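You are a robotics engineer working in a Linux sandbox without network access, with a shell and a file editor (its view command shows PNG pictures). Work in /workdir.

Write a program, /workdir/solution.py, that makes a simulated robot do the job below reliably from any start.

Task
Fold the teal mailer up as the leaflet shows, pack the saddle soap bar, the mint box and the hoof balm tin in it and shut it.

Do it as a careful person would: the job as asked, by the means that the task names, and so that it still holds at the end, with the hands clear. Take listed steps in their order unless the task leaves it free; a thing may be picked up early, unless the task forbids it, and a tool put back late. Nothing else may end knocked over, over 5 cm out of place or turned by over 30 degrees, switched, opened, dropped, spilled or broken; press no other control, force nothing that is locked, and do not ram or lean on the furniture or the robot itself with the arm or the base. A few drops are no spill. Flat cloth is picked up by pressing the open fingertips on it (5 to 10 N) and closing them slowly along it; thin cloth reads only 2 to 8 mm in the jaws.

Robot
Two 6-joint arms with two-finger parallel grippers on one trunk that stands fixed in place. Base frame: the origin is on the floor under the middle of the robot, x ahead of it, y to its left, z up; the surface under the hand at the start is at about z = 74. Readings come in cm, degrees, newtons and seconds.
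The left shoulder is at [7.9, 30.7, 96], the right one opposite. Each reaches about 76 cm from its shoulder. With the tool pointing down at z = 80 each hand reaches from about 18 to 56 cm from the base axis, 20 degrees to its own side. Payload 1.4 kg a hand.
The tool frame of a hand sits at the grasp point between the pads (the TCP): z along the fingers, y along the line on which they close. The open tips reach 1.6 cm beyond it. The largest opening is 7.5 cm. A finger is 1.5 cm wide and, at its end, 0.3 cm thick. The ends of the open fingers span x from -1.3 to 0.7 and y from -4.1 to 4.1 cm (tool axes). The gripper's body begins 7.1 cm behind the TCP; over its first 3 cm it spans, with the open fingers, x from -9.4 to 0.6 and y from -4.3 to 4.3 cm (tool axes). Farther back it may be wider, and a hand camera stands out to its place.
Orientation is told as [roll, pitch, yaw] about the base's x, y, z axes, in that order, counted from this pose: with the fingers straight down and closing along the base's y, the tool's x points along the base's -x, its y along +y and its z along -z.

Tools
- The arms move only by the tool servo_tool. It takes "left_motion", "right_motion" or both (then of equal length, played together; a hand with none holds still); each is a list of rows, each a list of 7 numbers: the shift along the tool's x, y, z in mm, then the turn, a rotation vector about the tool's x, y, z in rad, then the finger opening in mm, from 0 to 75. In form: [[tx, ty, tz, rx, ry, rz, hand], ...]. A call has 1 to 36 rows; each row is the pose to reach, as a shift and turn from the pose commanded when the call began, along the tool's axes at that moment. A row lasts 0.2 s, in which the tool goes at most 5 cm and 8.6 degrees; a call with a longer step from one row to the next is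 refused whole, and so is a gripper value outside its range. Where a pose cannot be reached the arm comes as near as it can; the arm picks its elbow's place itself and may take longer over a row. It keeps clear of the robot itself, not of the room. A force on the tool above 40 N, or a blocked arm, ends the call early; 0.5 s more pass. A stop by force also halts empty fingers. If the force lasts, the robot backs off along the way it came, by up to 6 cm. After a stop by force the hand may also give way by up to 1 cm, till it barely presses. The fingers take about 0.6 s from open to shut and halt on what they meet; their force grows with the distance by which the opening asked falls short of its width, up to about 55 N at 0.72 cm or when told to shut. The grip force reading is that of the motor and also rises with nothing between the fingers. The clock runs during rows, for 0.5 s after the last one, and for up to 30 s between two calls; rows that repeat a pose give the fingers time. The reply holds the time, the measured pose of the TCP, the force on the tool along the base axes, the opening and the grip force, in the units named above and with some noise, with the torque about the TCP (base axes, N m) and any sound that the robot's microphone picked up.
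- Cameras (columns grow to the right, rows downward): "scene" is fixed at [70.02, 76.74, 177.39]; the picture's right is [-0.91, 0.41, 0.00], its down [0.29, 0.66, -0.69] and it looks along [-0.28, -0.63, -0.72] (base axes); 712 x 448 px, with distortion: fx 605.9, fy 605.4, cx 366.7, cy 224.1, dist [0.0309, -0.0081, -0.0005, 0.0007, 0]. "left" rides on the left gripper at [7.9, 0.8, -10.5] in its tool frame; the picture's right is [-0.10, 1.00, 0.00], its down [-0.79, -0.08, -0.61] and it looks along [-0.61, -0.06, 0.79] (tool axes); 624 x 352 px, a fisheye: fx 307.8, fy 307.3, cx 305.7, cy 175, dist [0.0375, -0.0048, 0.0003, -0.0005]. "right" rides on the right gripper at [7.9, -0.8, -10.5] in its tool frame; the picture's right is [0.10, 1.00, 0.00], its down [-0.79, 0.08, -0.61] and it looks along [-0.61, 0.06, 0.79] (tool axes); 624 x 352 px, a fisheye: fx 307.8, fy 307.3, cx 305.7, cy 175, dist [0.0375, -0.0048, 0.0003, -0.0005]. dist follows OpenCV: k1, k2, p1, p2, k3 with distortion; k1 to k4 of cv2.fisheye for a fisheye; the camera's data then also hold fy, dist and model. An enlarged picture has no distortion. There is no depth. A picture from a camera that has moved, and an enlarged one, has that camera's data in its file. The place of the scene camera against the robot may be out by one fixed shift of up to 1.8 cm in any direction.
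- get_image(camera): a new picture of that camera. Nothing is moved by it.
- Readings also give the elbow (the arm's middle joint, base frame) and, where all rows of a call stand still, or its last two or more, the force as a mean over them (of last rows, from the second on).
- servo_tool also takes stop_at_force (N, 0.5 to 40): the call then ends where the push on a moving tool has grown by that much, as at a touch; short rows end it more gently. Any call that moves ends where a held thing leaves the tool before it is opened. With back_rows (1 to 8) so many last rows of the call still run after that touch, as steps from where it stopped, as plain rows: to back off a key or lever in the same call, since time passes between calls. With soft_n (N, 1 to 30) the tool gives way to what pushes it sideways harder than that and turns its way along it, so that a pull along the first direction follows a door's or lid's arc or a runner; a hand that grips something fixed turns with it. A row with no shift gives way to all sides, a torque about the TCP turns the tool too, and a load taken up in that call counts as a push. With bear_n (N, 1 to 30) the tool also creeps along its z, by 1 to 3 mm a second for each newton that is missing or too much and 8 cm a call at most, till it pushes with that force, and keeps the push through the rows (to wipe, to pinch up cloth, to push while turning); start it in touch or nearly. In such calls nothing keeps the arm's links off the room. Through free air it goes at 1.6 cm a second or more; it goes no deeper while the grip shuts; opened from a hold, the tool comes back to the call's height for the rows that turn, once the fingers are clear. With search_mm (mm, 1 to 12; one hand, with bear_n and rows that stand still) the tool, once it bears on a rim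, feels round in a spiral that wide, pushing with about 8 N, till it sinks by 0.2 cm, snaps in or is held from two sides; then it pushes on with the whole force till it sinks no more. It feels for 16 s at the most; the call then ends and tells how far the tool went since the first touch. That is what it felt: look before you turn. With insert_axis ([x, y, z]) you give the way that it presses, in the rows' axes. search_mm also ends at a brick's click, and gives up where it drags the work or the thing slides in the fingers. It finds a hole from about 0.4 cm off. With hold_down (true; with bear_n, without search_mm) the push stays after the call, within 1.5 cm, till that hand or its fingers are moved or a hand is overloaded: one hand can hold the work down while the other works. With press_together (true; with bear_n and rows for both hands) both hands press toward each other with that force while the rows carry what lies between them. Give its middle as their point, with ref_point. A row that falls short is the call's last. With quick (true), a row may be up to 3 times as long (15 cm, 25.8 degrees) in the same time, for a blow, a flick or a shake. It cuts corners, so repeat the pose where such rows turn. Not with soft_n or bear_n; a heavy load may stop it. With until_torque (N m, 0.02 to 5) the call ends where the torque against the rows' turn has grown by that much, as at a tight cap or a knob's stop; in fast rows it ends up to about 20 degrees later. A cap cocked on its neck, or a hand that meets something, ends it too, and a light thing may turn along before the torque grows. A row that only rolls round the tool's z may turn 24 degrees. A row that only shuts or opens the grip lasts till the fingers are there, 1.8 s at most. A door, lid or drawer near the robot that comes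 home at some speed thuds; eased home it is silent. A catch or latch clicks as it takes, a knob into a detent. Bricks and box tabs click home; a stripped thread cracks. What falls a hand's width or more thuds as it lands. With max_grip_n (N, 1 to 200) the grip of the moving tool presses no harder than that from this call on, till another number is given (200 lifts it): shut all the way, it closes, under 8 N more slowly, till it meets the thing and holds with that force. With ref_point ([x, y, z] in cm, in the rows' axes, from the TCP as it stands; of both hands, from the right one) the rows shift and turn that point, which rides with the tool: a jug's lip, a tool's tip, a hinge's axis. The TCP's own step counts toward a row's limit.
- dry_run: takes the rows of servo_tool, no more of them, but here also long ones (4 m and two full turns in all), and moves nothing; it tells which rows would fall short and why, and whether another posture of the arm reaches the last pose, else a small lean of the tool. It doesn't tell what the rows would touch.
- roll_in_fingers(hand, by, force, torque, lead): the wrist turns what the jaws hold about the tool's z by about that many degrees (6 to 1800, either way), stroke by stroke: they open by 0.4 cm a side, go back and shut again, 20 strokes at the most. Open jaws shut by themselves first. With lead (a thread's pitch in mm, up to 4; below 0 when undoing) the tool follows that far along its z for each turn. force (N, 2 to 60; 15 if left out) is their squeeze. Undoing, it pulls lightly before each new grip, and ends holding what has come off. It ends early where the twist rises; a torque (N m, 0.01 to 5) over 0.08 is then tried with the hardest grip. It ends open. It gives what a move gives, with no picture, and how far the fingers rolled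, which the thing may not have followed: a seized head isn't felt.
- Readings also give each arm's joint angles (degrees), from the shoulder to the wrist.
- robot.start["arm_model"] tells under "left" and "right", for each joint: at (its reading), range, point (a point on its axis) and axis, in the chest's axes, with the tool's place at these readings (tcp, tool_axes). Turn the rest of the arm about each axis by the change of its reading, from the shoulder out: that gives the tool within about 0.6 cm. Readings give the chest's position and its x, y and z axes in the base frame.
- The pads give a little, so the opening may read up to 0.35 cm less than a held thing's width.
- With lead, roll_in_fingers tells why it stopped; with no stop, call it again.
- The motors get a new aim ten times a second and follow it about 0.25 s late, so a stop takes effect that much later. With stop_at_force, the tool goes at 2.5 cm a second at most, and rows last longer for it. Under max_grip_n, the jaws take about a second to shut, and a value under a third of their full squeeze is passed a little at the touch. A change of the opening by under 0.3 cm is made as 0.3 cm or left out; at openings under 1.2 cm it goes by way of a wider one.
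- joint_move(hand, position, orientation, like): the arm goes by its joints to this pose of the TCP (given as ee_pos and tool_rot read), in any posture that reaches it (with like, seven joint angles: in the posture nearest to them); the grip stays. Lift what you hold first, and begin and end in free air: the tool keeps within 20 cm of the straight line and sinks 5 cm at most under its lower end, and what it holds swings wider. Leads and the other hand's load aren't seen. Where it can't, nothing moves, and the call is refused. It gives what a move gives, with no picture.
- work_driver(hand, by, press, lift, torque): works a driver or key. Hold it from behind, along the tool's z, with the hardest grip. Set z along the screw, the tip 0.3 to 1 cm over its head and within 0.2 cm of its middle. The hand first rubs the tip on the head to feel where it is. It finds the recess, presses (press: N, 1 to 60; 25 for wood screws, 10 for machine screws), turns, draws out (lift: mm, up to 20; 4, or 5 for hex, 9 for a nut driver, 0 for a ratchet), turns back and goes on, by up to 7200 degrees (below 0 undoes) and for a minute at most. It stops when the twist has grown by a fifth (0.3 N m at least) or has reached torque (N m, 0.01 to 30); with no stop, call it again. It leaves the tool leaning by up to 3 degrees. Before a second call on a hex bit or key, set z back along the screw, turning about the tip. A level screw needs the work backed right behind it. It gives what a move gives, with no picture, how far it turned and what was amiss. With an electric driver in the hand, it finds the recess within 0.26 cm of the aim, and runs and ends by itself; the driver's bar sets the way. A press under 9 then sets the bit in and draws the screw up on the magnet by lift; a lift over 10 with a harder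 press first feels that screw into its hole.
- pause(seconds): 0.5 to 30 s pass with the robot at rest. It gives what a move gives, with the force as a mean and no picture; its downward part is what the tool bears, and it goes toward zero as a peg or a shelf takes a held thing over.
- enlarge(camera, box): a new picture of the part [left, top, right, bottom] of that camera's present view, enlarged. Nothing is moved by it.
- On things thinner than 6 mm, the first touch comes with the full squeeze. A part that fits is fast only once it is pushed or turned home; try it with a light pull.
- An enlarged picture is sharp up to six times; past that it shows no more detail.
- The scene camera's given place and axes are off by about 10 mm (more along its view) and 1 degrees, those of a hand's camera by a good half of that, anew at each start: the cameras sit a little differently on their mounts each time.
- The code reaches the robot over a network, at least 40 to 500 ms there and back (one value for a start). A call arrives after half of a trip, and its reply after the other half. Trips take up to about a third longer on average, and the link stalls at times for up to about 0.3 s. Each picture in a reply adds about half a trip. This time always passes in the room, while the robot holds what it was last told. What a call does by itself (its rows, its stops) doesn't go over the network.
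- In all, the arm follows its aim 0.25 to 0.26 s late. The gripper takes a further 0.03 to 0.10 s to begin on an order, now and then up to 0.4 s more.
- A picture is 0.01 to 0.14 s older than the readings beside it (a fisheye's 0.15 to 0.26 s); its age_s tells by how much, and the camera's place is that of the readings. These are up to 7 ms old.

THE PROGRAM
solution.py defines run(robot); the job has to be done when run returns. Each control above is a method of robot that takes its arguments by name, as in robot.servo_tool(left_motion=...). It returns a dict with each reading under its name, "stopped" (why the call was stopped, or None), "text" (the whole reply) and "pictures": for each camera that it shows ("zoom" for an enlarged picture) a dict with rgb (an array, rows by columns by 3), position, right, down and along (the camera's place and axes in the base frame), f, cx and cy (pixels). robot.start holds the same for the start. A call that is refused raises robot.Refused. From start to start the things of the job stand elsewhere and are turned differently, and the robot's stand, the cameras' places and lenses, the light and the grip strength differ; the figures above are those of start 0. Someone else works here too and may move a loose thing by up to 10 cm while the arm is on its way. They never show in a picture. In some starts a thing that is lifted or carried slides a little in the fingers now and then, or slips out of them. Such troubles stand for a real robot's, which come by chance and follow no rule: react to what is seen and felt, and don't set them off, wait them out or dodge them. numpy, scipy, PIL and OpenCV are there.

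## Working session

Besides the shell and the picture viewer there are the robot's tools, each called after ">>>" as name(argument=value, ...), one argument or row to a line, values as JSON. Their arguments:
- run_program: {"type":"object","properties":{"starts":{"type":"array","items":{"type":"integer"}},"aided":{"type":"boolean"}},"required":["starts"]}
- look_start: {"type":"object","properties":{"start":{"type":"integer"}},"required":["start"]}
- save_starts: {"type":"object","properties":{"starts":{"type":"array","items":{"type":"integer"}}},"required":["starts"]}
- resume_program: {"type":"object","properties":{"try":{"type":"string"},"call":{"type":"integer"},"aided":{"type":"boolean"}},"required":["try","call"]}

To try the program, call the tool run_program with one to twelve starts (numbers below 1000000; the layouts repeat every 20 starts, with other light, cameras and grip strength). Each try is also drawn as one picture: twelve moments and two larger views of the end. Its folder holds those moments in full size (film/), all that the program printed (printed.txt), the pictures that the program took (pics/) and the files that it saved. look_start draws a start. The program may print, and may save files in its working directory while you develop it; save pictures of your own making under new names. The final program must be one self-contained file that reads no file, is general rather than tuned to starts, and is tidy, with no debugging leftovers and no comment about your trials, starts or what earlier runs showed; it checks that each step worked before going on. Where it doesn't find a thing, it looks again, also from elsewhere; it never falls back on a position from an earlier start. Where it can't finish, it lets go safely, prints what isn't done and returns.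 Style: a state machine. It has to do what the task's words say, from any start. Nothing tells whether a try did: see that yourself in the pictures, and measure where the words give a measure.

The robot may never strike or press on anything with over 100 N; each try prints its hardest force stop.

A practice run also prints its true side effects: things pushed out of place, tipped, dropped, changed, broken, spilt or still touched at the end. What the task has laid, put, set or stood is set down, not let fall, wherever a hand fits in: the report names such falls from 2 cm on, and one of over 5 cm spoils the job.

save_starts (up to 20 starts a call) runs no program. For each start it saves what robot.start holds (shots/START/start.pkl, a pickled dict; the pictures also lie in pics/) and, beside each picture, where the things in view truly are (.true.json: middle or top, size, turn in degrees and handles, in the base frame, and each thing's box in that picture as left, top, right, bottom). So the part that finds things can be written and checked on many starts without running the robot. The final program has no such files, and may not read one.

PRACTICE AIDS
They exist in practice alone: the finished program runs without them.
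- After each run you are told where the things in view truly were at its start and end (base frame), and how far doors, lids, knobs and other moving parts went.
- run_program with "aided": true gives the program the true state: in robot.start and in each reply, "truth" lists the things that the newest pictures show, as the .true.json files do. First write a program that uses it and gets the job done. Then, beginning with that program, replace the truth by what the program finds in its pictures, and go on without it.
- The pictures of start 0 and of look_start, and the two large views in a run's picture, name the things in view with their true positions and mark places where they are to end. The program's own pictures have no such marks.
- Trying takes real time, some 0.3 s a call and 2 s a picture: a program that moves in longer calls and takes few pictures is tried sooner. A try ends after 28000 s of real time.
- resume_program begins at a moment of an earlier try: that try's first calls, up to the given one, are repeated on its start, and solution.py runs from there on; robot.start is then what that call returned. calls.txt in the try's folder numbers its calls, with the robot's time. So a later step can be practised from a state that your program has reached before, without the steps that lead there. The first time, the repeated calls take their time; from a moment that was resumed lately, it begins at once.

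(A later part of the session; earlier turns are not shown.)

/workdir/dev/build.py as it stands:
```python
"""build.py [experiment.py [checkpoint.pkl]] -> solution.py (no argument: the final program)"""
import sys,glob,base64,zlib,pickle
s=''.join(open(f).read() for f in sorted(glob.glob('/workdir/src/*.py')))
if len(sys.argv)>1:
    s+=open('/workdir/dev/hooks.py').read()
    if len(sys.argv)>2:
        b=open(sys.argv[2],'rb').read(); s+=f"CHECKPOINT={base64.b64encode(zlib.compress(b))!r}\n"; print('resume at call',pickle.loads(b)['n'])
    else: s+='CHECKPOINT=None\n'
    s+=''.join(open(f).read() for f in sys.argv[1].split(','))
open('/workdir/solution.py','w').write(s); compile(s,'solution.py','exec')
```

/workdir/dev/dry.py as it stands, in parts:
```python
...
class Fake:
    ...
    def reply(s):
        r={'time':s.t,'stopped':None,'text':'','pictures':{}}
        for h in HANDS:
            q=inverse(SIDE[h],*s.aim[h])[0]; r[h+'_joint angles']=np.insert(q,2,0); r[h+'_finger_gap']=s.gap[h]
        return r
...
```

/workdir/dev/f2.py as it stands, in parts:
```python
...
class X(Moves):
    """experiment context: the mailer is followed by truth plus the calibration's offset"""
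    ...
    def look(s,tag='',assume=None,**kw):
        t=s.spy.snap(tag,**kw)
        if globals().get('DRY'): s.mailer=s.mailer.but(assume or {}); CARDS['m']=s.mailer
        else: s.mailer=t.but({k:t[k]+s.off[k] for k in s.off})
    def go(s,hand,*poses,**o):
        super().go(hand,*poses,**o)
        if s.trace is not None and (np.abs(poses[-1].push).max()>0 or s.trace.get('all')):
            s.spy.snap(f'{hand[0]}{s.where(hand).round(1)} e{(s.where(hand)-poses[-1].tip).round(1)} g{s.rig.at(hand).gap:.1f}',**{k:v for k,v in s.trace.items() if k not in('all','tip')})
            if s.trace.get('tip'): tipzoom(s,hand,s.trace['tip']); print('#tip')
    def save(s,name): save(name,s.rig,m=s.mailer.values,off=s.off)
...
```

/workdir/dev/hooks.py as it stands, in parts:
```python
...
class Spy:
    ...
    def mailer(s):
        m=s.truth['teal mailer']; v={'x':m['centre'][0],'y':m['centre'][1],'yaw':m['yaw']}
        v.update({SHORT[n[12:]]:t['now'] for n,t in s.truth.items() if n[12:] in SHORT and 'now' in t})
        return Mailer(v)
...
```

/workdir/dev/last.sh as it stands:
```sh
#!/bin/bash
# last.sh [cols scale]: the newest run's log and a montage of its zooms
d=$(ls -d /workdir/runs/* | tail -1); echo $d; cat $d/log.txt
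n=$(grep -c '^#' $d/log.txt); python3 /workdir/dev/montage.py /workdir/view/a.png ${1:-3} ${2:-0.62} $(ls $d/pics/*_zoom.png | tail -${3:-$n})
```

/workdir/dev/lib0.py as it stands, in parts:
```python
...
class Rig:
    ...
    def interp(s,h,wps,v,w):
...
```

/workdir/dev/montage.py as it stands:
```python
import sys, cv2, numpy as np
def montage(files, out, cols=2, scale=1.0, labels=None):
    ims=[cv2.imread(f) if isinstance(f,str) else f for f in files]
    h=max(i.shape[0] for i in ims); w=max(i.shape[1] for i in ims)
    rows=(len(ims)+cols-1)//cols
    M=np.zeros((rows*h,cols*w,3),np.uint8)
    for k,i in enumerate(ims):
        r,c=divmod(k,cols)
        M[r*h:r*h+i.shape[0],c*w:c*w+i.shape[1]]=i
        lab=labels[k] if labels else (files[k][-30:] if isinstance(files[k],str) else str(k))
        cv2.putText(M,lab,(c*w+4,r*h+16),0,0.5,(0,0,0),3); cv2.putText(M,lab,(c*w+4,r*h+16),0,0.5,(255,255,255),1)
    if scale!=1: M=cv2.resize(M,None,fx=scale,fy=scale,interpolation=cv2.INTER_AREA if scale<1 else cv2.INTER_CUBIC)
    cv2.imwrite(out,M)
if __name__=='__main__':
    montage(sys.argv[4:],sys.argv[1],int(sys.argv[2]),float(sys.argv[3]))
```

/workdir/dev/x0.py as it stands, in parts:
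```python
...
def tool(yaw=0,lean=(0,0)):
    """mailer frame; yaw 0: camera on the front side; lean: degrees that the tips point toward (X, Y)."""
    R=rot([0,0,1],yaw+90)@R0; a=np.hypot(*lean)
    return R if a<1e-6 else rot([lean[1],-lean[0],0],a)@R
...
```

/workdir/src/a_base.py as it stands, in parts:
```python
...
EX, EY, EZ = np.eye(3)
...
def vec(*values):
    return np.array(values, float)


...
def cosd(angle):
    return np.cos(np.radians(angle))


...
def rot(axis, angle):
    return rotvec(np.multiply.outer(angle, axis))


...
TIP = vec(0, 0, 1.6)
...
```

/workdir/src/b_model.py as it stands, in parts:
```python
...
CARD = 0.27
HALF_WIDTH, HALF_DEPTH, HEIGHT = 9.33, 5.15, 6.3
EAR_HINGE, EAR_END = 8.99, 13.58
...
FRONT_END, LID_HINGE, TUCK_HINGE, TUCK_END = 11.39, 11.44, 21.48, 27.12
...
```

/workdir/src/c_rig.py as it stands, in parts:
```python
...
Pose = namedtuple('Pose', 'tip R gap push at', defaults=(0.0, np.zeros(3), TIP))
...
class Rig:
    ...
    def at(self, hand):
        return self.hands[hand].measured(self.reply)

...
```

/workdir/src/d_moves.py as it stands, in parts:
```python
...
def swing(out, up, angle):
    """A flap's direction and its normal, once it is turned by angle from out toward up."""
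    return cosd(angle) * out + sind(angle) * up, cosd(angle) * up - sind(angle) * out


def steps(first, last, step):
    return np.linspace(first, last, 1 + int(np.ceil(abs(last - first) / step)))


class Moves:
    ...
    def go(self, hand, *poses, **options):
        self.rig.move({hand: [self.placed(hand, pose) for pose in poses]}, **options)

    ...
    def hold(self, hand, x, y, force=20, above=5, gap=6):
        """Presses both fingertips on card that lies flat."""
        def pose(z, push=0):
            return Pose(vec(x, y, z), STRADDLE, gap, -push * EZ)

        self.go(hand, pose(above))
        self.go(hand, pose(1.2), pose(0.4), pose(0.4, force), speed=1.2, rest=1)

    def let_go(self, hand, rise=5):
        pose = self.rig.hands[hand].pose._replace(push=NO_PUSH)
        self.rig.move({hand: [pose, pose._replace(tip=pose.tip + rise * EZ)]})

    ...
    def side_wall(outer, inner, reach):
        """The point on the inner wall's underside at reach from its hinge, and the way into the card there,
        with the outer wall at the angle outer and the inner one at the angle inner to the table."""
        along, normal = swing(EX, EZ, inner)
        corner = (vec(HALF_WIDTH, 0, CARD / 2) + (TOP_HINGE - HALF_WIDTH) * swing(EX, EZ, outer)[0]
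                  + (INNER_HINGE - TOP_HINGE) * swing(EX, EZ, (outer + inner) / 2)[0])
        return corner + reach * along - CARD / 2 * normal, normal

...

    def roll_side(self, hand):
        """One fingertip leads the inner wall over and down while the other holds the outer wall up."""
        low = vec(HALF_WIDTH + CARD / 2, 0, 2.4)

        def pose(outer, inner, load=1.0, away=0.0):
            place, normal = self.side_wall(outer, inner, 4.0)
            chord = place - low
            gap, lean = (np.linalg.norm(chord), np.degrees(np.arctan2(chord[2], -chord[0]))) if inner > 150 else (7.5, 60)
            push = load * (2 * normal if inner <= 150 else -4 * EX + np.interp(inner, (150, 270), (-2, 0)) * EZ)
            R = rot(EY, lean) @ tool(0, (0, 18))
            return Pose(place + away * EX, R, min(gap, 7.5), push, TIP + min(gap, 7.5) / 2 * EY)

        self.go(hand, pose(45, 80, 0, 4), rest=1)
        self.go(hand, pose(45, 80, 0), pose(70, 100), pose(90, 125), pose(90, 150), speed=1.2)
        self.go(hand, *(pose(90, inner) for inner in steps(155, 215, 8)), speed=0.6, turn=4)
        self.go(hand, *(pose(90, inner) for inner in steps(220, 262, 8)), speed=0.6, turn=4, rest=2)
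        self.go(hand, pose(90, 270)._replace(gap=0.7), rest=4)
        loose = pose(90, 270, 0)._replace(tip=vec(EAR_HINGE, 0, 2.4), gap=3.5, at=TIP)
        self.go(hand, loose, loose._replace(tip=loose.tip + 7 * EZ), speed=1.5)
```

>>> resume_program(
  try="035_start7",
  call=112,
  aided=true,
)

```text
start 7: the program ran to its end; ended at 318 s after 42 calls; force stops 0; side effects: prize box is still touched; prize box right inner is still touched; picture: runs/036_start7/film.png
truly, at the start (base frame, cm): teal mailer middle [38.3, -1.0, 74.1], turned -90.0 degrees; saddle soap bar middle [64.7, 21.2, 74.9], turned -48.0 degrees; teal mailer inside top [38.7, -1.0, 74.3], turned -90.0 degrees; mint box middle [52.5, 30.1, 74.8], turned 78.0 degrees; hoof balm tin middle [36.5, -51.7, 74.9], turned 162.0 degrees; teal mailer right front ear middle [30.0, -12.2, 74.1], turned to -0.0 degrees (shut 90.0, open 0.0); teal mailer right outer wall middle [38.2, -13.5, 74.1], turned to -0.0 degrees (shut 90.0, open 0.0); teal mailer right wall top middle [38.2, -17.0, 74.1], turned to -0.0 degrees (shut 90.0, open 0.0); teal mailer left front ear middle [30.2, 10.3, 74.1], turned to -0.0 degrees (shut 90.0, open 0.0); teal mailer front wall middle [30.0, -1.0, 74.1], turned to 0.0 degrees (shut 90.0, open 0.0); teal mailer right inner wall middle [38.2, -20.4, 74.1], turned to -0.0 degrees (shut 90.0, open 0.0); teal mailer left outer wall middle [38.3, 11.5, 74.1], turned to -0.0 degrees (shut 90.0, open 0.0); teal mailer left wall top middle [38.3, 15.0, 74.1], turned to -0.0 degrees (shut 90.0, open 0.0); teal mailer left inner wall middle [38.4, 18.4, 74.1], turned to -0.0 degrees (shut 90.0, open 0.0); teal mailer right back ear middle [46.4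, -12.3, 74.1], turned to 0.0 degrees (shut 90.0, open 0.0); teal mailer left back ear middle [46.5, 10.2, 74.1], turned to 0.0 degrees (shut 90.0, open 0.0)
truly, at the end (base frame, cm): teal mailer middle [37.7, -0.1, 74.1], turned -89.0 degrees; saddle soap bar middle [64.7, 21.2, 74.9], turned -48.0 degrees; teal mailer inside top [38.1, -0.1, 74.3], turned -89.0 degrees; mint box middle [52.5, 30.1, 74.8], turned 78.0 degrees; hoof balm tin middle [36.5, -51.7, 74.9], turned 162.0 degrees; teal mailer right inner wall middle [37.8, -7.5, 82.6], turned to 54.0 degrees (shut 90.0, open 0.0); teal mailer right wall top middle [37.8, -10.2, 80.7], turned to 13.8 degrees (shut 90.0, open 0.0); teal mailer front wall middle [30.9, -0.2, 76.8], turned to 58.4 degrees (shut 90.0, open 0.0); teal mailer right outer wall middle [37.8, -9.9, 77.3], turned to 82.4 degrees (shut 90.0, open 0.0); teal mailer right front ear middle [33.0, -9.0, 77.9], turned to 93.5 degrees (shut 90.0, open 0.0); teal mailer left outer wall middle [37.5, 12.4, 74.2], turned to 0.0 degrees (shut 90.0, open 0.0); teal mailer back wall middle [44.8, 0.0, 76.6], turned to 50.3 degrees (shut 90.0, open 0.0); teal mailer right back ear middle [43.1, -9.1, 77.9], turned to 86.7 degrees (shut 90.0, open 0.0); teal mailer left front ear middle [30.7, 11.0, 76.7], turned to -0.9 degrees (shut 90.0, open 0.0); teal mailer left wall top middle [37.4, 15.9, 74.2], turned to -0.3 degrees (shut 90.0, open 0.0); teal mailer right lid wing middle [49.8, -10.3, 83.2], turned to 15.4 degrees (shut 90.0, open 0.0)
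truly, parts that move: teal mailer right front ear turns from 90 (shut) to 0 (open) degrees: -0 at the start, -0.9 to 172 on the way, 93.5 at the end; teal mailer right outer wall turns from 90 (shut) to 0 (open) degrees: -0 at the start, -0 to 126.8 on the way, 82.4 at the end; teal mailer right wall top turns from 90 (shut) to 0 (open) degrees: -0 at the start, -0.1 to 31.2 on the way, 13.8 at the end; teal mailer left front ear turns from 90 (shut) to 0 (open) degrees: -0 at the start, -0.9 to -0 on the way, -0.9 at the end; teal mailer front wall turns from 90 (shut) to 0 (open) degrees: 0 at the start, 0 to 83.2 on the way, 58.4 at the end; teal mailer right inner wall turns from 90 (shut) to 0 (open) degrees: -0 at the start, -0.1 to 92.5 on the way, 54 at the end; teal mailer left outer wall turns from 90 (shut) to 0 (open) degrees: -0 at the start, -0 to 0.1 on the way, 0 at the end; teal mailer left wall top turns from 90 (shut) to 0 (open) degrees: -0 at the start, -0.3 to -0 on the way, -0.3 at the end
```

```bash
cd /workdir; dev/last.sh 5 0.45
```

```text
/workdir/runs/036_start7
#113 t242  M(37.6,-0.1,-89) tilt0 front=60 back=56 tuck~-2 lfe=-1 lbe=-1 lw~-1 rfe=94 rbe=80 rw~15 ? lid,tuck
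#117 t251 r[7.2 6.4 6.3] e[ 0.2  0.7 -0.8] g0.0 M(37.6,-0.1,-90) tilt0 front=60 back=88 lid=-11 tuck~-2 lfe=-1 lbe=-1 lw~-1 rfe=94 rbe=80 rw=17 ? tuck
#119 t254  M(37.6,-0.1,-90) tilt0 front=60 back=73 lid~-11 tuck~-2 lfe=-1 lbe=-1 lw~-1 rfe~94 rbe=80 rw=16 ? lid,tuck
#122 t260 r[ 8.2 -6.8  3.5] e[ 0.4 -0.7 -0.6] g0.0 M(37.6,-0.1,-89) tilt0 front=83 back=73 lid~-11 tuck~-2 lfe=-1 lbe=-1 lw~-1 rfe=94 rbe=80 rw~16 ? lid,tuck
#124 t262  M(37.6,-0.1,-89) tilt0 front=76 back=73 lid=-1 tuck~-2 lfe=-1 lbe=-1 lw~-1 rfe=94 rbe~80 rw~16 ? tuck
saved upright call 124
#128 t270 r[23.   2.6  0.1] e[ 0.  -0.2 -0.1] g3.9 M(37.6,-0.1,-89) tilt0 front=76 back=73 lid=-1 tuck~-2 lfe=-1 lbe=-1 lw~-1 rfe~94 rbe=80 rw~16 ? tuck
#130 t272 r[22.3  2.5  0.1] e[ 0.  -0.3  0. ] g4.0 M(37.6,-0.1,-89) tilt0 front=76 back=73 lid~-1 tuck~-2 lfe=-1 lbe=-1 lw~-1 rfe=94 rbe=80 rw~16 ? lid,tuck
#132 t280 r[19.7  2.4  5.3] e[ 0.6 -0.4 -0.3] g4.0 M(37.6,-0.1,-89) tilt0 front=76 back=73 lid~-1 tuck~-2 lfe=-1 lbe=-1 lw~-1 rfe=94 rbe=80 rw=15 rt=16 ri=40 ? lid,tuck
#134 t283  M(37.6,-0.1,-89) tilt0 front=76 back=73 lid=-1 tuck~-2 lfe=-1 lbe=-1 lw~-1 rfe~94 rbe=80 rw~15 rt=2 ri=17 ? tuck
saved scooped call 134
#137 t289 r[23.9  0.4  0.1] e[ 0.2  0.4 -0.2] g7.5 M(37.6,-0.1,-89) tilt0 front=76 back=73 lid=-1 tuck~-2 lfe=-1 lbe=-1 lw~-1 rfe=94 rbe~80 rw~15 rt=2 ri=17 ? tuck
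#139 t291 r[19.7 -0.5  0. ] e[-0.4 -0.5 -0.3] g7.5 M(37.6,-0.1,-89) tilt0 front=76 back=73 lid~-1 tuck~-2 lfe=-1 lbe=-1 lw~-1 rfe=94 rbe=80 rw~15 rt=2 ri=17 ? lid,tuck
#141 t298 r[ 5.6 -0.3  9. ] e[-0.2 -0.3 -0.1] g7.5 M(37.6,-0.1,-89) tilt0 front=76 back=71 lid~-1 tuck~-2 lfe=-1 lbe=-1 lw~-1 rfe=96 rbe=94 rw=15 ro=92 rt=18 ri=45 ? lid,tuck
#143 t301  M(37.6,-0.1,-89) tilt0 front=76 back=71 lid=-1 tuck~-2 lfe=-1 lbe=-1 lw~-1 rfe=94 rbe~94 rw=15 ro~92 rt=6 ri=21 ? tuck
saved raised call 143
#146 t307 r[ 5.8 -0.5  8.9] e[ 0.2 -0.5 -0.2] g7.5 M(37.6,-0.1,-89) tilt0 front=76 back=70 lid~-1 tuck~-2 lfe=-1 lbe=-1 lw~-1 rfe=99 rbe=96 rw=15 ro=92 rt=17 ri=43 ? lid,tuck
#148 t310 r[ 4.6 -0.   5.6] e[-0.8 -0.   1. ] g4.5 M(37.6,-0.1,-89) tilt0 front=65 back=64 lid~-1 tuck~-2 lfe=-1 lbe=-1 lw~-1 rfe=147 rbe=144 rw=15 ro=107 rt=31 ri=72 ? lid,tuck
#150 t313 r[5.9 0.4 6. ] e[-2.1  0.4  3.4] g1.8 M(37.6,-0.1,-89) tilt0 front=62 back=63 lid~-1 tuck~-2 lfe=-1 lbe=-1 lw~-1 rfe=148 rbe=144 rw=15 ro=109 rt=10 ri=92 ? lid,tuck
#152 t315 r[4.8 0.8 5.5] e[-3.7  0.8  3.1] g0.8 M(37.7,-0.1,-89) tilt0 front=37 back=36 lid~-1 tuck~-2 lfe=-1 lbe=-1 lw~-1 rfe=153 rbe=151 rw~15 ro=127 rt=16 ri=85 ? lid,tuck
#154 t318  M(37.7,-0.1,-89) tilt0 front=58 back=50 lid~-1 tuck~-2 lfe=-1 lbe=-1 lw~-1 rfe=94 rbe=87 rw~15 ro=83 rt=14 ri=54 ? lid,tuck
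saved rolled call 154
```

View /workdir/view/a.png

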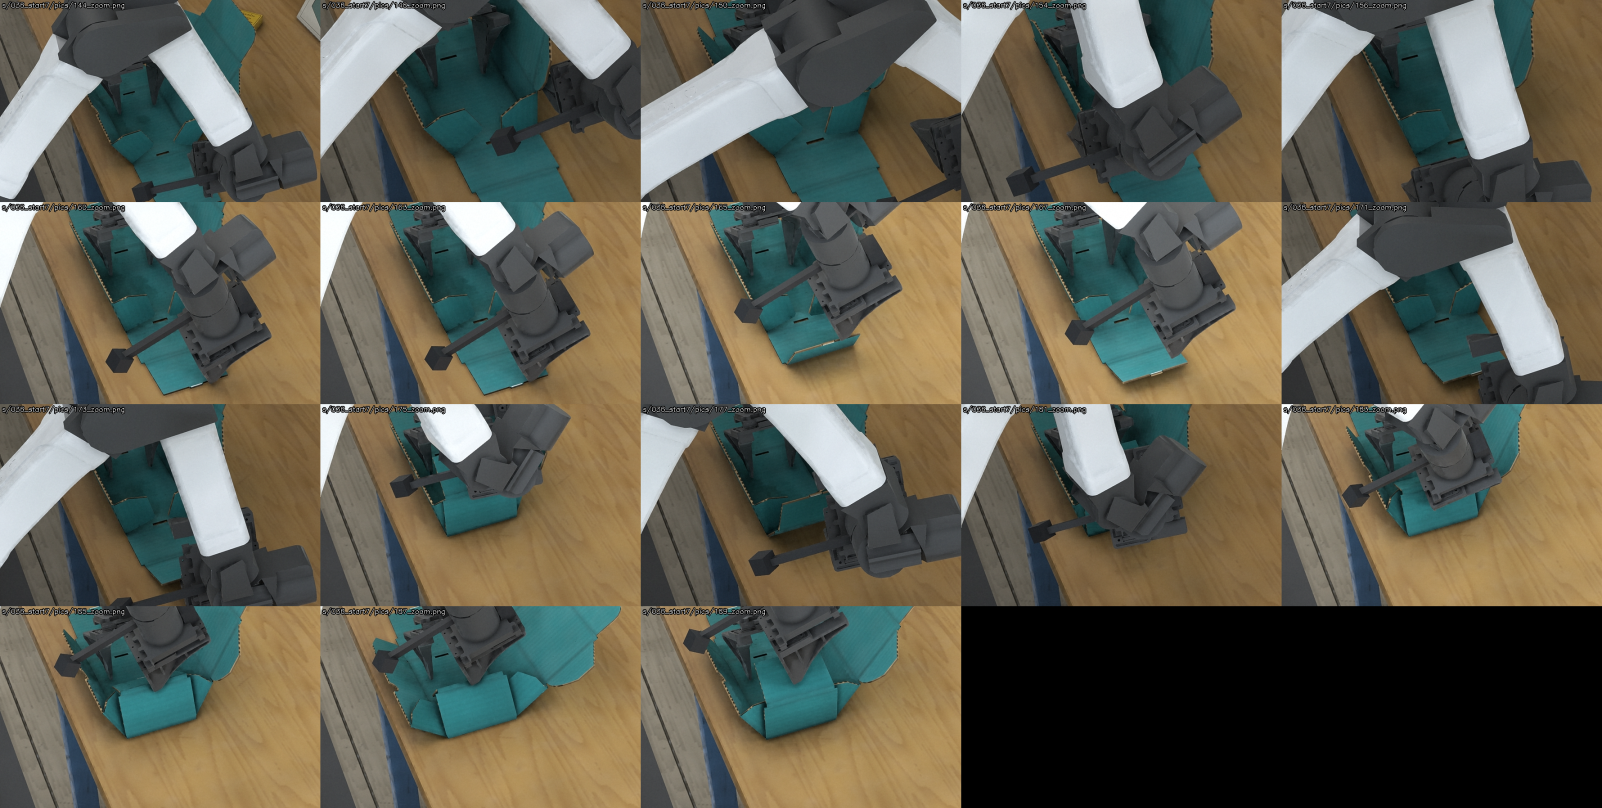

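```bash
cd /workdir
python3 - <<'EOF'
s=open('src/d_moves.py').read()
s=s.replace("swing(EX, EZ, (outer + inner) / 2)[0])","swing(EX, EZ, max(0.72 * outer + 0.28 * inner, inner - 90))[0])")
a=s.index("    def roll_side(")
s=s[:a]+'''    def roll_side(self, hand):
        """One fingertip leads the inner wall over and down while the other holds the outer wall up."""
        low = vec(HALF_WIDTH + CARD / 2, 0, 2.4)

        def pose(outer, inner, load=1.0, away=0.0):
            place = self.side_wall(outer, inner, 4.0)[0]
            chord = place - low
            gap = min(np.linalg.norm(chord), 7.5)
            lean = min(np.degrees(np.arctan2(chord[2], -chord[0])), 60)
            push = vec(np.interp(inner, (100, 150, 180, 225, 270), (-1, 0, 0.7, 0.7, -1.2)), 0,
                       np.interp(inner, (100, 150), (0, -2.5)))
            return Pose(place + away * EX, rot(EY, lean) @ tool(0, (0, 18)), gap, load * push, TIP + gap / 2 * EY)

        self.go(hand, pose(45, 80, 0, 4), rest=1)
        self.go(hand, pose(45, 80, 0), pose(70, 100), pose(88, 125), pose(88, 150), speed=1.2)
        self.go(hand, *(pose(90, inner) for inner in steps(155, 185, 8)), speed=0.6, turn=4, rest=2)
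        self.go(hand, *(pose(90, inner) for inner in steps(190, 215, 8)), speed=0.6, turn=4, rest=2)
        self.go(hand, *(pose(90, inner) for inner in steps(220, 240, 8)), speed=0.6, turn=4, rest=2)
        self.go(hand, *(pose(90, inner) for inner in steps(245, 262, 8)), speed=0.6, turn=4, rest=2)
        self.go(hand, pose(90, 270)._replace(gap=0.7), rest=4)
        loose = pose(90, 270, 0)._replace(tip=vec(EAR_HINGE, 0, 2.4), gap=3.5, at=TIP)
        self.go(hand, loose, loose._replace(tip=loose.tip + 7 * EZ), speed=1.5)
'''
open('src/d_moves.py','w').write(s)
EOF
cat > dev/g14.py <<'EOF'
@logged
def run(robot):
    x=X(robot); x.trace=dict(at=(7,0,4),half=9)
    x.roll_side('right'); x.look('',{'right outer':90,'right top':90,'right inner':90},**x.trace); x.save('rolled')
EOF
python3 dev/build.py dev/f2.py,dev/g14.py runs/036_start7/ck_raised.pkl; CARDS='lid,right wing,left wing,tuck' python3 dev/dry.py
```

```text
resume at call 143
time 17
ok
```

>>> resume_program(
  try="036_start7",
  call=143,
  aided=true,
)

```text
start 7: the program ran to its end; ended at 322 s after 15 calls; force stops 0; side effects: prize box is still touched; picture: runs/037_start7/film.png
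truly, at the start (base frame, cm): teal mailer middle [38.3, -1.0, 74.1], turned -90.0 degrees; saddle soap bar middle [64.7, 21.2, 74.9], turned -48.0 degrees; teal mailer inside top [38.7, -1.0, 74.3], turned -90.0 degrees; mint box middle [52.5, 30.1, 74.8], turned 78.0 degrees; hoof balm tin middle [36.5, -51.7, 74.9], turned 162.0 degrees; teal mailer right front ear middle [30.0, -12.2, 74.1], turned to -0.0 degrees (shut 90.0, open 0.0); teal mailer right outer wall middle [38.2, -13.5, 74.1], turned to -0.0 degrees (shut 90.0, open 0.0); teal mailer right wall top middle [38.2, -17.0, 74.1], turned to -0.0 degrees (shut 90.0, open 0.0); teal mailer left front ear middle [30.2, 10.3, 74.1], turned to -0.0 degrees (shut 90.0, open 0.0); teal mailer front wall middle [30.0, -1.0, 74.1], turned to 0.0 degrees (shut 90.0, open 0.0); teal mailer right inner wall middle [38.2, -20.4, 74.1], turned to -0.0 degrees (shut 90.0, open 0.0); teal mailer left outer wall middle [38.3, 11.5, 74.1], turned to -0.0 degrees (shut 90.0, open 0.0); teal mailer left wall top middle [38.3, 15.0, 74.1], turned to -0.0 degrees (shut 90.0, open 0.0); teal mailer left inner wall middle [38.4, 18.4, 74.1], turned to -0.0 degrees (shut 90.0, open 0.0); teal mailer right back ear middle [46.4, -12.3, 74.1], turned to 0.0 degrees (shut 90.0, open 0.0); teal mailer left back ear middle [46.5, 10.2, 74.1], turned to 0.0 degrees (shut 90.0, open 0.0)
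truly, at the end (base frame, cm): teal mailer middle [37.6, -0.1, 74.1], turned -89.0 degrees; saddle soap bar middle [64.7, 21.2, 74.9], turned -48.0 degrees; teal mailer inside top [38.0, -0.1, 74.3], turned -89.0 degrees; hoof balm tin middle [36.5, -51.7, 74.9], turned 162.0 degrees; teal mailer right inner wall middle [37.8, -10.9, 81.3], turned to 71.7 degrees (shut 90.0, open 0.0); teal mailer right wall top middle [37.8, -13.5, 79.4], turned to 25.6 degrees (shut 90.0, open 0.0); teal mailer front wall middle [31.7, -0.2, 77.2], turned to 76.1 degrees (shut 90.0, open 0.0); teal mailer back wall middle [43.9, 0.0, 77.1], turned to 69.4 degrees (shut 90.0, open 0.0); teal mailer right front ear middle [34.1, -9.2, 77.6], turned to 87.9 degrees (shut 90.0, open 0.0); teal mailer left outer wall middle [37.5, 12.4, 74.2], turned to 0.0 degrees (shut 90.0, open 0.0); teal mailer right back ear middle [41.9, -9.5, 77.7], turned to 80.2 degrees (shut 90.0, open 0.0); teal mailer right outer wall middle [37.8, -11.4, 76.6], turned to 51.6 degrees (shut 90.0, open 0.0); teal mailer left front ear middle [31.6, 11.0, 77.1], turned to -0.9 degrees (shut 90.0, open 0.0); teal mailer right lid wing middle [46.4, -10.4, 84.9], turned to 15.4 degrees (shut 90.0, open 0.0); teal mailer left back ear middle [43.7, 11.2, 77.0], turned to -0.7 degrees (shut 90.0, open 0.0); teal mailer left wall top middle [37.4, 15.9, 74.2], turned to -0.3 degrees (shut 90.0, open 0.0)
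truly, parts that move: teal mailer right front ear turns from 90 (shut) to 0 (open) degrees: -0 at the start, -0 to 102.6 on the way, 87.9 at the end; teal mailer right outer wall turns from 90 (shut) to 0 (open) degrees: -0 at the start, -0 to 93.2 on the way, 51.6 at the end; teal mailer right wall top turns from 90 (shut) to 0 (open) degrees: -0 at the start, -0.1 to 53 on the way, 25.6 at the end; teal mailer left front ear turns from 90 (shut) to 0 (open) degrees: -0 at the start, -0.9 to -0 on the way, -0.9 at the end; teal mailer front wall turns from 90 (shut) to 0 (open) degrees: 0 at the start, 0 to 83.2 on the way, 76.1 at the end; teal mailer right inner wall turns from 90 (shut) to 0 (open) degrees: -0 at the start, -0.1 to 127 on the way, 71.7 at the end; teal mailer left outer wall turns from 90 (shut) to 0 (open) degrees: -0 at the start, -0 to -0 on the way, 0 at the end; teal mailer left wall top turns from 90 (shut) to 0 (open) degrees: -0 at the start, -0.3 to -0 on the way, -0.3 at the end
```

```bash
cd /workdir; dev/last.sh 4 0.5
```

```text
/workdir/runs/037_start7
#146 t307 r[ 6.2 -0.3  8.8] e[ 0.2 -0.3 -0.4] g7.5 M(37.6,-0.1,-89) tilt0 front=76 back=70 lid~-1 tuck~-2 lfe=-1 lbe=-1 lw~-1 rfe=96 rbe=94 rw=15 ro=92 rt=17 ri=43 ? lid,tuck
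#148 t309 r[5.3 0.  6.5] e[ 0.3  0.  -0.3] g6.2 M(37.6,-0.1,-89) tilt0 front=76 back=70 lid~-1 tuck~-2 lfe=-1 lbe=-1 lw~-1 rfe=102 rbe=98 rw=15 ro=93 rt=24 ri=72 ? lid,tuck
#150 t312 r[ 5.9 -0.   4.5] e[ 0.3 -0.  -0.3] g4.4 M(37.6,-0.1,-89) tilt0 front=76 back=70 lid~-1 tuck~-2 lfe=-1 lbe=-1 lw~-1 rfe=94 rbe=90 rw=15 ro=90 rt=23 ri=109 ? lid,tuck
#152 t314 r[ 6.7 -0.1  3.4] e[ 0.  -0.1  0.1] g2.9 M(37.6,-0.1,-89) tilt0 front=76 back=70 lid~-1 tuck~-2 lfe=-1 lbe=-1 lw~-1 rfe=90 rbe=90 rw=15 ro=90 rt=23 ri=127 ? lid,tuck
#154 t317 r[ 7.8 -0.1  2.8] e[-0.2 -0.1  0.2] g1.6 M(37.6,-0.1,-89) tilt0 front=76 back=70 lid~-1 tuck~-2 lfe=-1 lbe=-1 lw~-1 rfe=90 rbe=90 rw=15 ro=90 rt=45 ri=122 ? lid,tuck
#156 t319 r[ 8.3 -0.1  2.7] e[-0.2 -0.1  0.2] g1.0 M(37.6,-0.1,-89) tilt0 front=76 back=70 lid~-1 tuck~-2 lfe=-1 lbe=-1 lw~-1 rfe=90 rbe=90 rw=15 ro=90 rt=53 ri=123 ? lid,tuck
#158 t322  M(37.6,-0.1,-89) tilt0 front=76 back=69 lid~-1 tuck~-2 lfe=-1 lbe=-1 lw~-1 rfe=88 rbe=80 rw=15 ro=52 rt=26 ri=72 ? lid,tuck
saved rolled call 158
```

View /workdir/view/a.png

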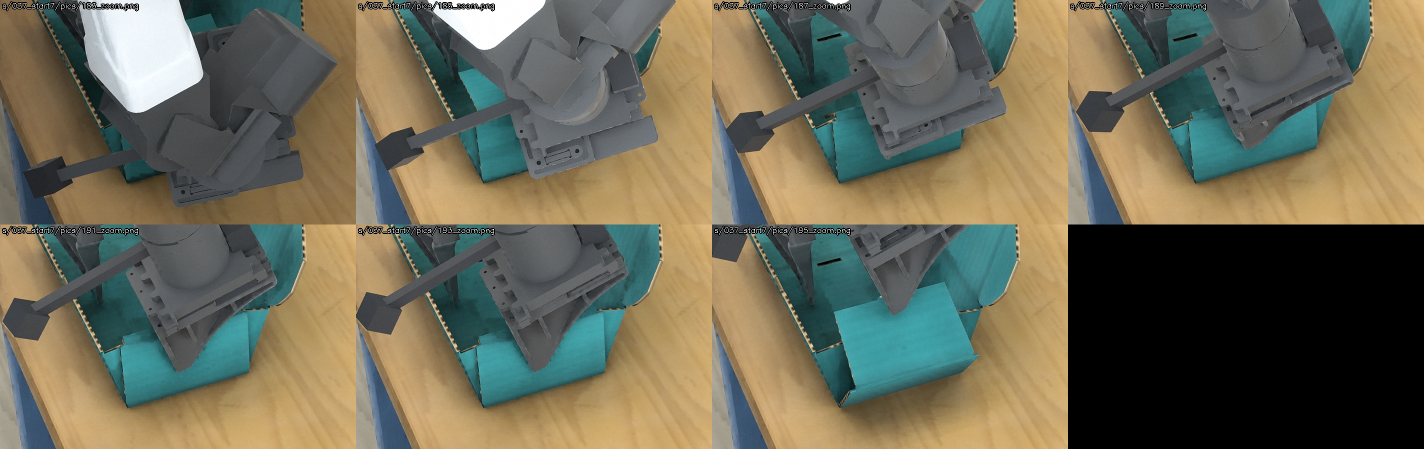

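```bash
cd /workdir
python3 - <<'EOF'
s=open('src/d_moves.py').read()
s=s.replace("max(0.72 * outer + 0.28 * inner, inner - 90))[0])","max(0.72 * outer + 0.28 * inner, min(inner - 50, 180)))[0])")
a=s.index("    def roll_side(")
s=s[:a]+'''    def roll_side(self, hand):
        """One fingertip leads the inner wall over and down while the other holds the outer wall up."""
        def pose(outer, inner, load=1.0, away=0.0):
            place = self.side_wall(outer, inner, np.interp(inner, (200, 225, 250, 270), (1.5, 2.3, 3.6, 4.6)))[0]
            lean = min((270 - inner) / 2, 60)
            gap = (HALF_WIDTH + CARD / 2 - place[0]) / cosd(lean) if inner >= 150 else 3.4
            push = vec(np.interp(inner, (100, 150, 180, 225, 270), (-1.3, 0, 0.7, 0.7, -0.7)), 0,
                       np.interp(inner, (115, 150, 225, 270), (0, -6, -7, -10)))
            return Pose(place + away * EX, rot(EY, lean) @ tool(0, (0, 18)), gap, load * push, TIP + gap / 2 * EY)

        self.go(hand, pose(48, 75, 0, 4), rest=1)
        self.go(hand, pose(48, 75, 0), pose(70, 95), pose(89, 115), speed=1.2, rest=2)
        self.go(hand, *(pose(90, inner) for inner in steps(122, 150, 8)), speed=0.6, turn=4, rest=2)
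        self.go(hand, *(pose(90, inner) for inner in steps(155, 185, 8)), speed=0.6, turn=4, rest=2)
        self.go(hand, *(pose(90, inner) for inner in steps(190, 215, 8)), speed=0.6, turn=4, rest=2)
        self.go(hand, *(pose(90, inner) for inner in steps(220, 240, 8)), speed=0.6, turn=4, rest=2)
        self.go(hand, *(pose(90, inner) for inner in steps(245, 262, 8)), speed=0.6, turn=4, rest=2)
        self.go(hand, pose(90, 270)._replace(gap=0.7), rest=4)
        self.go(hand, pose(90, 270, 2.2)._replace(gap=0.7), rest=4)
        loose = pose(90, 270, 0)._replace(tip=vec(EAR_HINGE, 0, 2.4), gap=3.5, at=TIP)
        self.go(hand, loose, loose._replace(tip=loose.tip + 7 * EZ), speed=1.5)
'''
open('src/d_moves.py','w').write(s)
s=open('dev/f2.py').read()
s=s.replace("g{s.rig.at(hand).gap:.1f}'","g{s.rig.at(hand).gap:.2f}/{s.rig.reply.get(hand+\"_finger_force\",0):.0f}'")
open('dev/f2.py','w').write(s)
EOF
python3 dev/build.py dev/f2.py,dev/g14.py runs/036_start7/ck_raised.pkl; CARDS='lid,right wing,left wing,tuck' python3 dev/dry.py
```

```text
resume at call 143
time 22
ok
```

>>> resume_program(
  try="036_start7",
  call=143,
  aided=true,
)

```text
start 7: the program ran to its end; ended at 329 s after 19 calls; force stops 0; side effects: prize box is still touched; picture: runs/038_start7/film.png
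truly, at the start (base frame, cm): teal mailer middle [38.3, -1.0, 74.1], turned -90.0 degrees; saddle soap bar middle [64.7, 21.2, 74.9], turned -48.0 degrees; teal mailer inside top [38.7, -1.0, 74.3], turned -90.0 degrees; mint box middle [52.5, 30.1, 74.8], turned 78.0 degrees; hoof balm tin middle [36.5, -51.7, 74.9], turned 162.0 degrees; teal mailer right front ear middle [30.0, -12.2, 74.1], turned to -0.0 degrees (shut 90.0, open 0.0); teal mailer right outer wall middle [38.2, -13.5, 74.1], turned to -0.0 degrees (shut 90.0, open 0.0); teal mailer right wall top middle [38.2, -17.0, 74.1], turned to -0.0 degrees (shut 90.0, open 0.0); teal mailer left front ear middle [30.2, 10.3, 74.1], turned to -0.0 degrees (shut 90.0, open 0.0); teal mailer front wall middle [30.0, -1.0, 74.1], turned to 0.0 degrees (shut 90.0, open 0.0); teal mailer right inner wall middle [38.2, -20.4, 74.1], turned to -0.0 degrees (shut 90.0, open 0.0); teal mailer left outer wall middle [38.3, 11.5, 74.1], turned to -0.0 degrees (shut 90.0, open 0.0); teal mailer left wall top middle [38.3, 15.0, 74.1], turned to -0.0 degrees (shut 90.0, open 0.0); teal mailer left inner wall middle [38.4, 18.4, 74.1], turned to -0.0 degrees (shut 90.0, open 0.0); teal mailer right back ear middle [46.4, -12.3, 74.1], turned to 0.0 degrees (shut 90.0, open 0.0); teal mailer left back ear middle [46.5, 10.2, 74.1], turned to 0.0 degrees (shut 90.0, open 0.0)
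truly, at the end (base frame, cm): teal mailer middle [37.6, -0.1, 74.1], turned -89.0 degrees; saddle soap bar middle [64.7, 21.2, 74.9], turned -48.0 degrees; teal mailer inside top [38.0, -0.1, 74.3], turned -89.0 degrees; mint box middle [52.5, 30.1, 74.8], turned 78.0 degrees; hoof balm tin middle [36.5, -51.7, 74.9], turned 162.0 degrees; teal mailer right inner wall middle [37.8, -10.5, 81.0], turned to 71.5 degrees (shut 90.0, open 0.0); teal mailer front wall middle [31.7, -0.2, 77.2], turned to 75.9 degrees (shut 90.0, open 0.0); teal mailer right wall top middle [37.8, -13.3, 79.5], turned to 33.2 degrees (shut 90.0, open 0.0); teal mailer back wall middle [44.0, -0.1, 77.1], turned to 68.0 degrees (shut 90.0, open 0.0); teal mailer right front ear middle [34.1, -9.2, 77.6], turned to 88.0 degrees (shut 90.0, open 0.0); teal mailer left outer wall middle [37.5, 12.4, 74.2], turned to 0.0 degrees (shut 90.0, open 0.0); teal mailer right outer wall middle [37.8, -11.4, 76.7], turned to 52.8 degrees (shut 90.0, open 0.0); teal mailer right back ear middle [42.0, -9.5, 77.8], turned to 80.2 degrees (shut 90.0, open 0.0); teal mailer left front ear middle [31.6, 11.0, 77.1], turned to -0.9 degrees (shut 90.0, open 0.0); teal mailer left back ear middle [43.8, 11.2, 76.9], turned to -0.7 degrees (shut 90.0, open 0.0); teal mailer right lid wing middle [46.7, -10.4, 84.8], turned to 15.4 degrees (shut 90.0, open 0.0)
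truly, parts that move: teal mailer right front ear turns from 90 (shut) to 0 (open) degrees: -0 at the start, -0 to 104.6 on the way, 88 at the end; teal mailer right outer wall turns from 90 (shut) to 0 (open) degrees: -0 at the start, -0 to 93.6 on the way, 52.8 at the end; teal mailer right wall top turns from 90 (shut) to 0 (open) degrees: -0 at the start, -0 to 64.4 on the way, 33.2 at the end; teal mailer left front ear turns from 90 (shut) to 0 (open) degrees: -0 at the start, -0.9 to -0 on the way, -0.9 at the end; teal mailer front wall turns from 90 (shut) to 0 (open) degrees: 0 at the start, 0 to 76 on the way, 75.9 at the end; teal mailer right inner wall turns from 90 (shut) to 0 (open) degrees: -0 at the start, -0 to 122.4 on the way, 71.5 at the end; teal mailer left outer wall turns from 90 (shut) to 0 (open) degrees: -0 at the start, -0 to -0 on the way, 0 at the end; teal mailer left wall top turns from 90 (shut) to 0 (open) degrees: -0 at the start, -0.3 to -0 on the way, -0.3 at the end
```

```bash
cd /workdir; dev/last.sh 5 0.42
```

```text
/workdir/runs/038_start7
#146 t307 r[ 8.8 -0.2  8.6] e[-0.1 -0.2  0. ] g3.42/0 M(37.6,-0.1,-89) tilt0 front=76 back=70 lid~-1 tuck~-2 lfe=-1 lbe=-1 lw~-1 rfe=94 rbe=90 rw=15 ro=90 rt=7 ri=22 ? lid,tuck
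#148 t309 r[ 8.1 -0.2  7.5] e[ 0.1 -0.2 -0.4] g3.21/2 M(37.6,-0.1,-89) tilt0 front=76 back=70 lid~-1 tuck~-2 lfe=-1 lbe=-1 lw~-1 rfe=105 rbe=100 rw=15 ro=94 rt=17 ri=38 ? lid,tuck
#150 t312 r[ 7.5 -0.3  6.5] e[ 0.2 -0.3 -0.4] g2.94/2 M(37.6,-0.1,-89) tilt0 front=75 back=70 lid~-1 tuck~-2 lfe=-1 lbe=-1 lw~-1 rfe=101 rbe=100 rw=15 ro=93 rt=56 ri=42 ? lid,tuck
#152 t314 r[ 7.1 -0.4  5.2] e[ 0.1 -0.4 -0.4] g2.67/2 M(37.6,-0.1,-89) tilt0 front=75 back=70 lid~-1 tuck~-2 lfe=-1 lbe=-1 lw~-1 rfe=101 rbe=100 rw=15 ro=92 rt=64 ri=72 ? lid,tuck
#154 t317 r[ 7.1 -0.5  3.2] e[ 0.1 -0.5 -0.7] g2.52/2 M(37.6,-0.1,-89) tilt0 front=75 back=69 lid~-1 tuck~-2 lfe=-1 lbe=-1 lw~-1 rfe=93 rbe=92 rw=15 ro=90 rt=58 ri=99 ? lid,tuck
#156 t319 r[ 7.8 -0.7  2.4] e[-0.1 -0.7  0.2] g1.65/13 M(37.6,-0.1,-89) tilt0 front=75 back=69 lid~-1 tuck~-2 lfe=-1 lbe=-1 lw~-1 rfe=89 rbe=89 rw=15 ro=90 rt=57 ri=112 ? lid,tuck
#158 t321 r[ 8.5 -0.7  2.3] e[-0.  -0.7  0.4] g0.87/23 M(37.6,-0.1,-89) tilt0 front=75 back=69 lid~-1 tuck~-2 lfe=-1 lbe=-1 lw~-1 rfe=90 rbe=90 rw=15 ro=90 rt=56 ri=122 ? lid,tuck
#160 t324 r[ 8.5 -0.8  2. ] e[-0.  -0.8  0.2] g0.87/22 M(37.6,-0.1,-89) tilt0 front=76 back=68 lid~-1 tuck~-2 lfe=-1 lbe=-1 lw~-1 rfe=90 rbe=90 rw=15 ro=90 rt=57 ri=122 ? lid,tuck
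#162 t328  M(37.6,-0.1,-89) tilt0 front=76 back=68 lid~-1 tuck~-2 lfe=-1 lbe=-1 lw~-1 rfe=88 rbe=80 rw=15 ro=53 rt=33 ri=72 ? lid,tuck
saved rolled call 162
```

View /workdir/view/a.png

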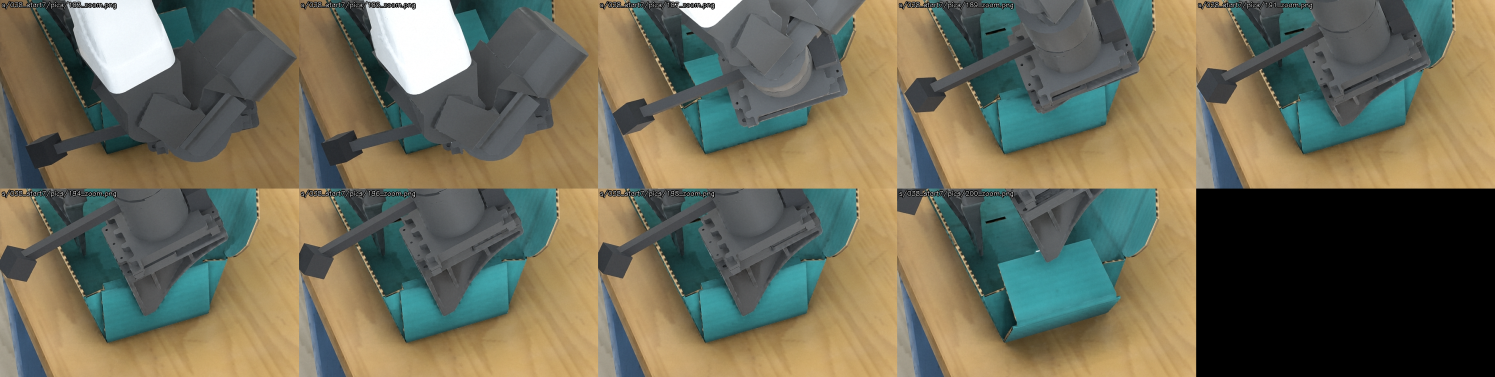

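```bash
cd /workdir
cat > dev/g15.py <<'EOF'
@logged
def run(robot):
    x=X(robot); x.look('',{'back':38,'front':18}); x.let_go('left',5); x.hold('left',18.8,0); tr=dict(at=(2,0,3),half=14); x.trace=tr; hand='right'; rest=x.mailer['back']
    def pose(angle, push=0.0, X=7.0, clear=0.0):
        along, normal = swing(EY, EZ, angle)
        place = vec(X, HALF_DEPTH, CARD / 2) + 5.8 * along - (np.interp(angle,(100,150),(0.8,.25)) + clear) * normal
        R = rot(EX, np.interp(angle, (40, 80), (16, 0))) @ tool(0, (-np.interp(angle, (70, 110, 150), (74, 60,30)), 0))
        return Pose(place, R, 0, push * normal)
    x.go(hand, pose(rest, 0, 17, 1.3), rest=1); x.go(hand, pose(rest, 0, 7, 1.3), speed=1.2)
    x.go(hand,*(pose(a,3) for a in steps(rest,140,7)),speed=.9,rest=2)
    for a,f in ((146,8),(151,15),(156,23),(160,31)):
        x.go(hand,pose(a,f),speed=.9,rest=4)
    x.go(hand, *(pose(a) for a in steps(160, 70, 12)), pose(70, 0, 17), speed=1.5); x.look('back',{'back':85},**tr)
    x.go('right',Pose(vec(17,-4,12),tool(45,(-25,5)),0),Pose(vec(4,-13,9),tool(90,(0,8)),0)); x.look('',**tr); x.save('back')
    hinge, rest = vec(-3.5, -HALF_DEPTH, CARD / 2), x.mailer['front']
    def pose(angle, f=3.0):
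        along, normal = swing(-EY, EZ, angle)
        if angle < 80: place, push = hinge + (FRONT_END - HALF_DEPTH) * along - vec(0, 0.65, 2), f * EY
        else: place, push = hinge + 4.8 * along - np.interp(angle,(100,150),(.5,.25)) * normal, f * normal
        return Pose(np.maximum(place, vec(-99, -99, 0.3)), tool(90, (-18, 8)), 0, push)
    first = pose(rest, 0)
    x.go(hand, first._replace(tip=first.tip + vec(0, -1.2, 3)), first._replace(tip=first.tip - 1.2 * EY), speed=1.2, rest=1)
    x.go(hand, first, *map(pose, steps(rest, 140, 6)), speed=0.7)
    for a,f in ((146,8),(151,15),(156,23),(160,31)):
        x.go(hand,pose(a,f),speed=.9,rest=4)
    last = pose(66, 0)
    x.go(hand, *(pose(angle, 0) for angle in steps(160, 66, 12)), last._replace(tip=last.tip + 6 * EZ), speed=1.2)
    x.go('right',Pose(vec(20,-8,14),tool(0,(-35,10)),0),rest=3); x.look('',**tr); x.save('walls')
EOF
python3 dev/build.py dev/f2.py,dev/g15.py runs/032_start7/ck_up.pkl; python3 dev/dry.py
```

```text
resume at call 74
time 69
okrun:885 table 0.2@2/4 rbody
run:885 table 0.2@2/9 rbody
run:898 platform 0.9@10/12 rbody
```

>>> resume_program(
  try="032_start7",
  call=74,
  aided=true,
)

```text
start 7: the program ran to its end; ended at 228 s after 34 calls; force stops 0; side effects: prize box left inner is still touched; picture: runs/039_start7/film.png
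truly, at the start (base frame, cm): teal mailer middle [38.3, -1.0, 74.1], turned -90.0 degrees; saddle soap bar middle [64.7, 21.2, 74.9], turned -48.0 degrees; teal mailer inside top [38.7, -1.0, 74.3], turned -90.0 degrees; mint box middle [52.5, 30.1, 74.8], turned 78.0 degrees; hoof balm tin middle [36.5, -51.7, 74.9], turned 162.0 degrees; teal mailer right front ear middle [30.0, -12.2, 74.1], turned to -0.0 degrees (shut 90.0, open 0.0); teal mailer right outer wall middle [38.2, -13.5, 74.1], turned to -0.0 degrees (shut 90.0, open 0.0); teal mailer right wall top middle [38.2, -17.0, 74.1], turned to -0.0 degrees (shut 90.0, open 0.0); teal mailer left front ear middle [30.2, 10.3, 74.1], turned to -0.0 degrees (shut 90.0, open 0.0); teal mailer front wall middle [30.0, -1.0, 74.1], turned to 0.0 degrees (shut 90.0, open 0.0); teal mailer right inner wall middle [38.2, -20.4, 74.1], turned to -0.0 degrees (shut 90.0, open 0.0); teal mailer left outer wall middle [38.3, 11.5, 74.1], turned to -0.0 degrees (shut 90.0, open 0.0); teal mailer left wall top middle [38.3, 15.0, 74.1], turned to -0.0 degrees (shut 90.0, open 0.0); teal mailer left inner wall middle [38.4, 18.4, 74.1], turned to -0.0 degrees (shut 90.0, open 0.0); teal mailer right back ear middle [46.4, -12.3, 74.1], turned to 0.0 degrees (shut 90.0, open 0.0); teal mailer left back ear middle [46.5, 10.2, 74.1], turned to 0.0 degrees (shut 90.0, open 0.0)
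truly, at the end (base frame, cm): teal mailer middle [39.4, -0.1, 74.2], turned -85.0 degrees; saddle soap bar middle [64.7, 21.2, 74.9], turned -48.0 degrees; teal mailer inside top [39.8, -0.1, 74.3], turned -85.0 degrees; mint box middle [52.5, 30.1, 74.8], turned 78.0 degrees; hoof balm tin middle [36.5, -51.7, 74.9], turned 162.0 degrees; teal mailer left inner wall middle [37.7, 19.2, 74.1], turned to 0.3 degrees (shut 90.0, open 0.0); teal mailer left wall top middle [38.0, 15.8, 74.1], turned to 0.2 degrees (shut 90.0, open 0.0); teal mailer left outer wall middle [38.3, 12.3, 74.2], turned to -0.7 degrees (shut 90.0, open 0.0); teal mailer left front ear middle [31.8, 10.5, 76.8], turned to 0.0 degrees (shut 90.0, open 0.0); teal mailer left back ear middle [44.6, 11.3, 77.3], turned to -32.4 degrees (shut 90.0, open 0.0); teal mailer left lid wing middle [43.1, 10.7, 85.5], turned to -0.0 degrees (shut 90.0, open 0.0); teal mailer right front ear middle [33.8, -11.9, 76.7], turned to -0.0 degrees (shut 90.0, open 0.0); teal mailer right lid wing middle [44.4, -10.2, 85.4], turned to 15.4 degrees (shut 90.0, open 0.0); teal mailer back wall middle [44.4, 0.3, 77.3], turned to 92.5 degrees (shut 90.0, open 0.0); teal mailer right inner wall middle [41.2, -19.4, 74.2], turned to -0.0 degrees (shut 90.0, open 0.0); teal mailer front wall middle [32.8, -0.7, 76.9], turned to 60.1 degrees (shut 90.0, open 0.0)
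truly, parts that move: teal mailer right front ear turns from 90 (shut) to 0 (open) degrees: -0 at the start, -0.4 to -0 on the way, -0 at the end; teal mailer right outer wall turns from 90 (shut) to 0 (open) degrees: -0 at the start, -0 to 2.9 on the way, 0 at the end; teal mailer right wall top turns from 90 (shut) to 0 (open) degrees: -0 at the start, -0.1 to -0 on the way, -0.1 at the end; teal mailer left front ear turns from 90 (shut) to 0 (open) degrees: -0 at the start, -0.3 to 1.2 on the way, 0 at the end; teal mailer front wall turns from 90 (shut) to 0 (open) degrees: 0 at the start, 0 to 103.7 on the way, 60.1 at the end; teal mailer right inner wall turns from 90 (shut) to 0 (open) degrees: -0 at the start, -0.1 to -0 on the way, -0 at the end; teal mailer left outer wall turns from 90 (shut) to 0 (open) degrees: -0 at the start, -0.8 to 5 on the way, -0.7 at the end; teal mailer left wall top turns from 90 (shut) to 0 (open) degrees: -0 at the start, -0.3 to 0.2 on the way, 0.2 at the end
```

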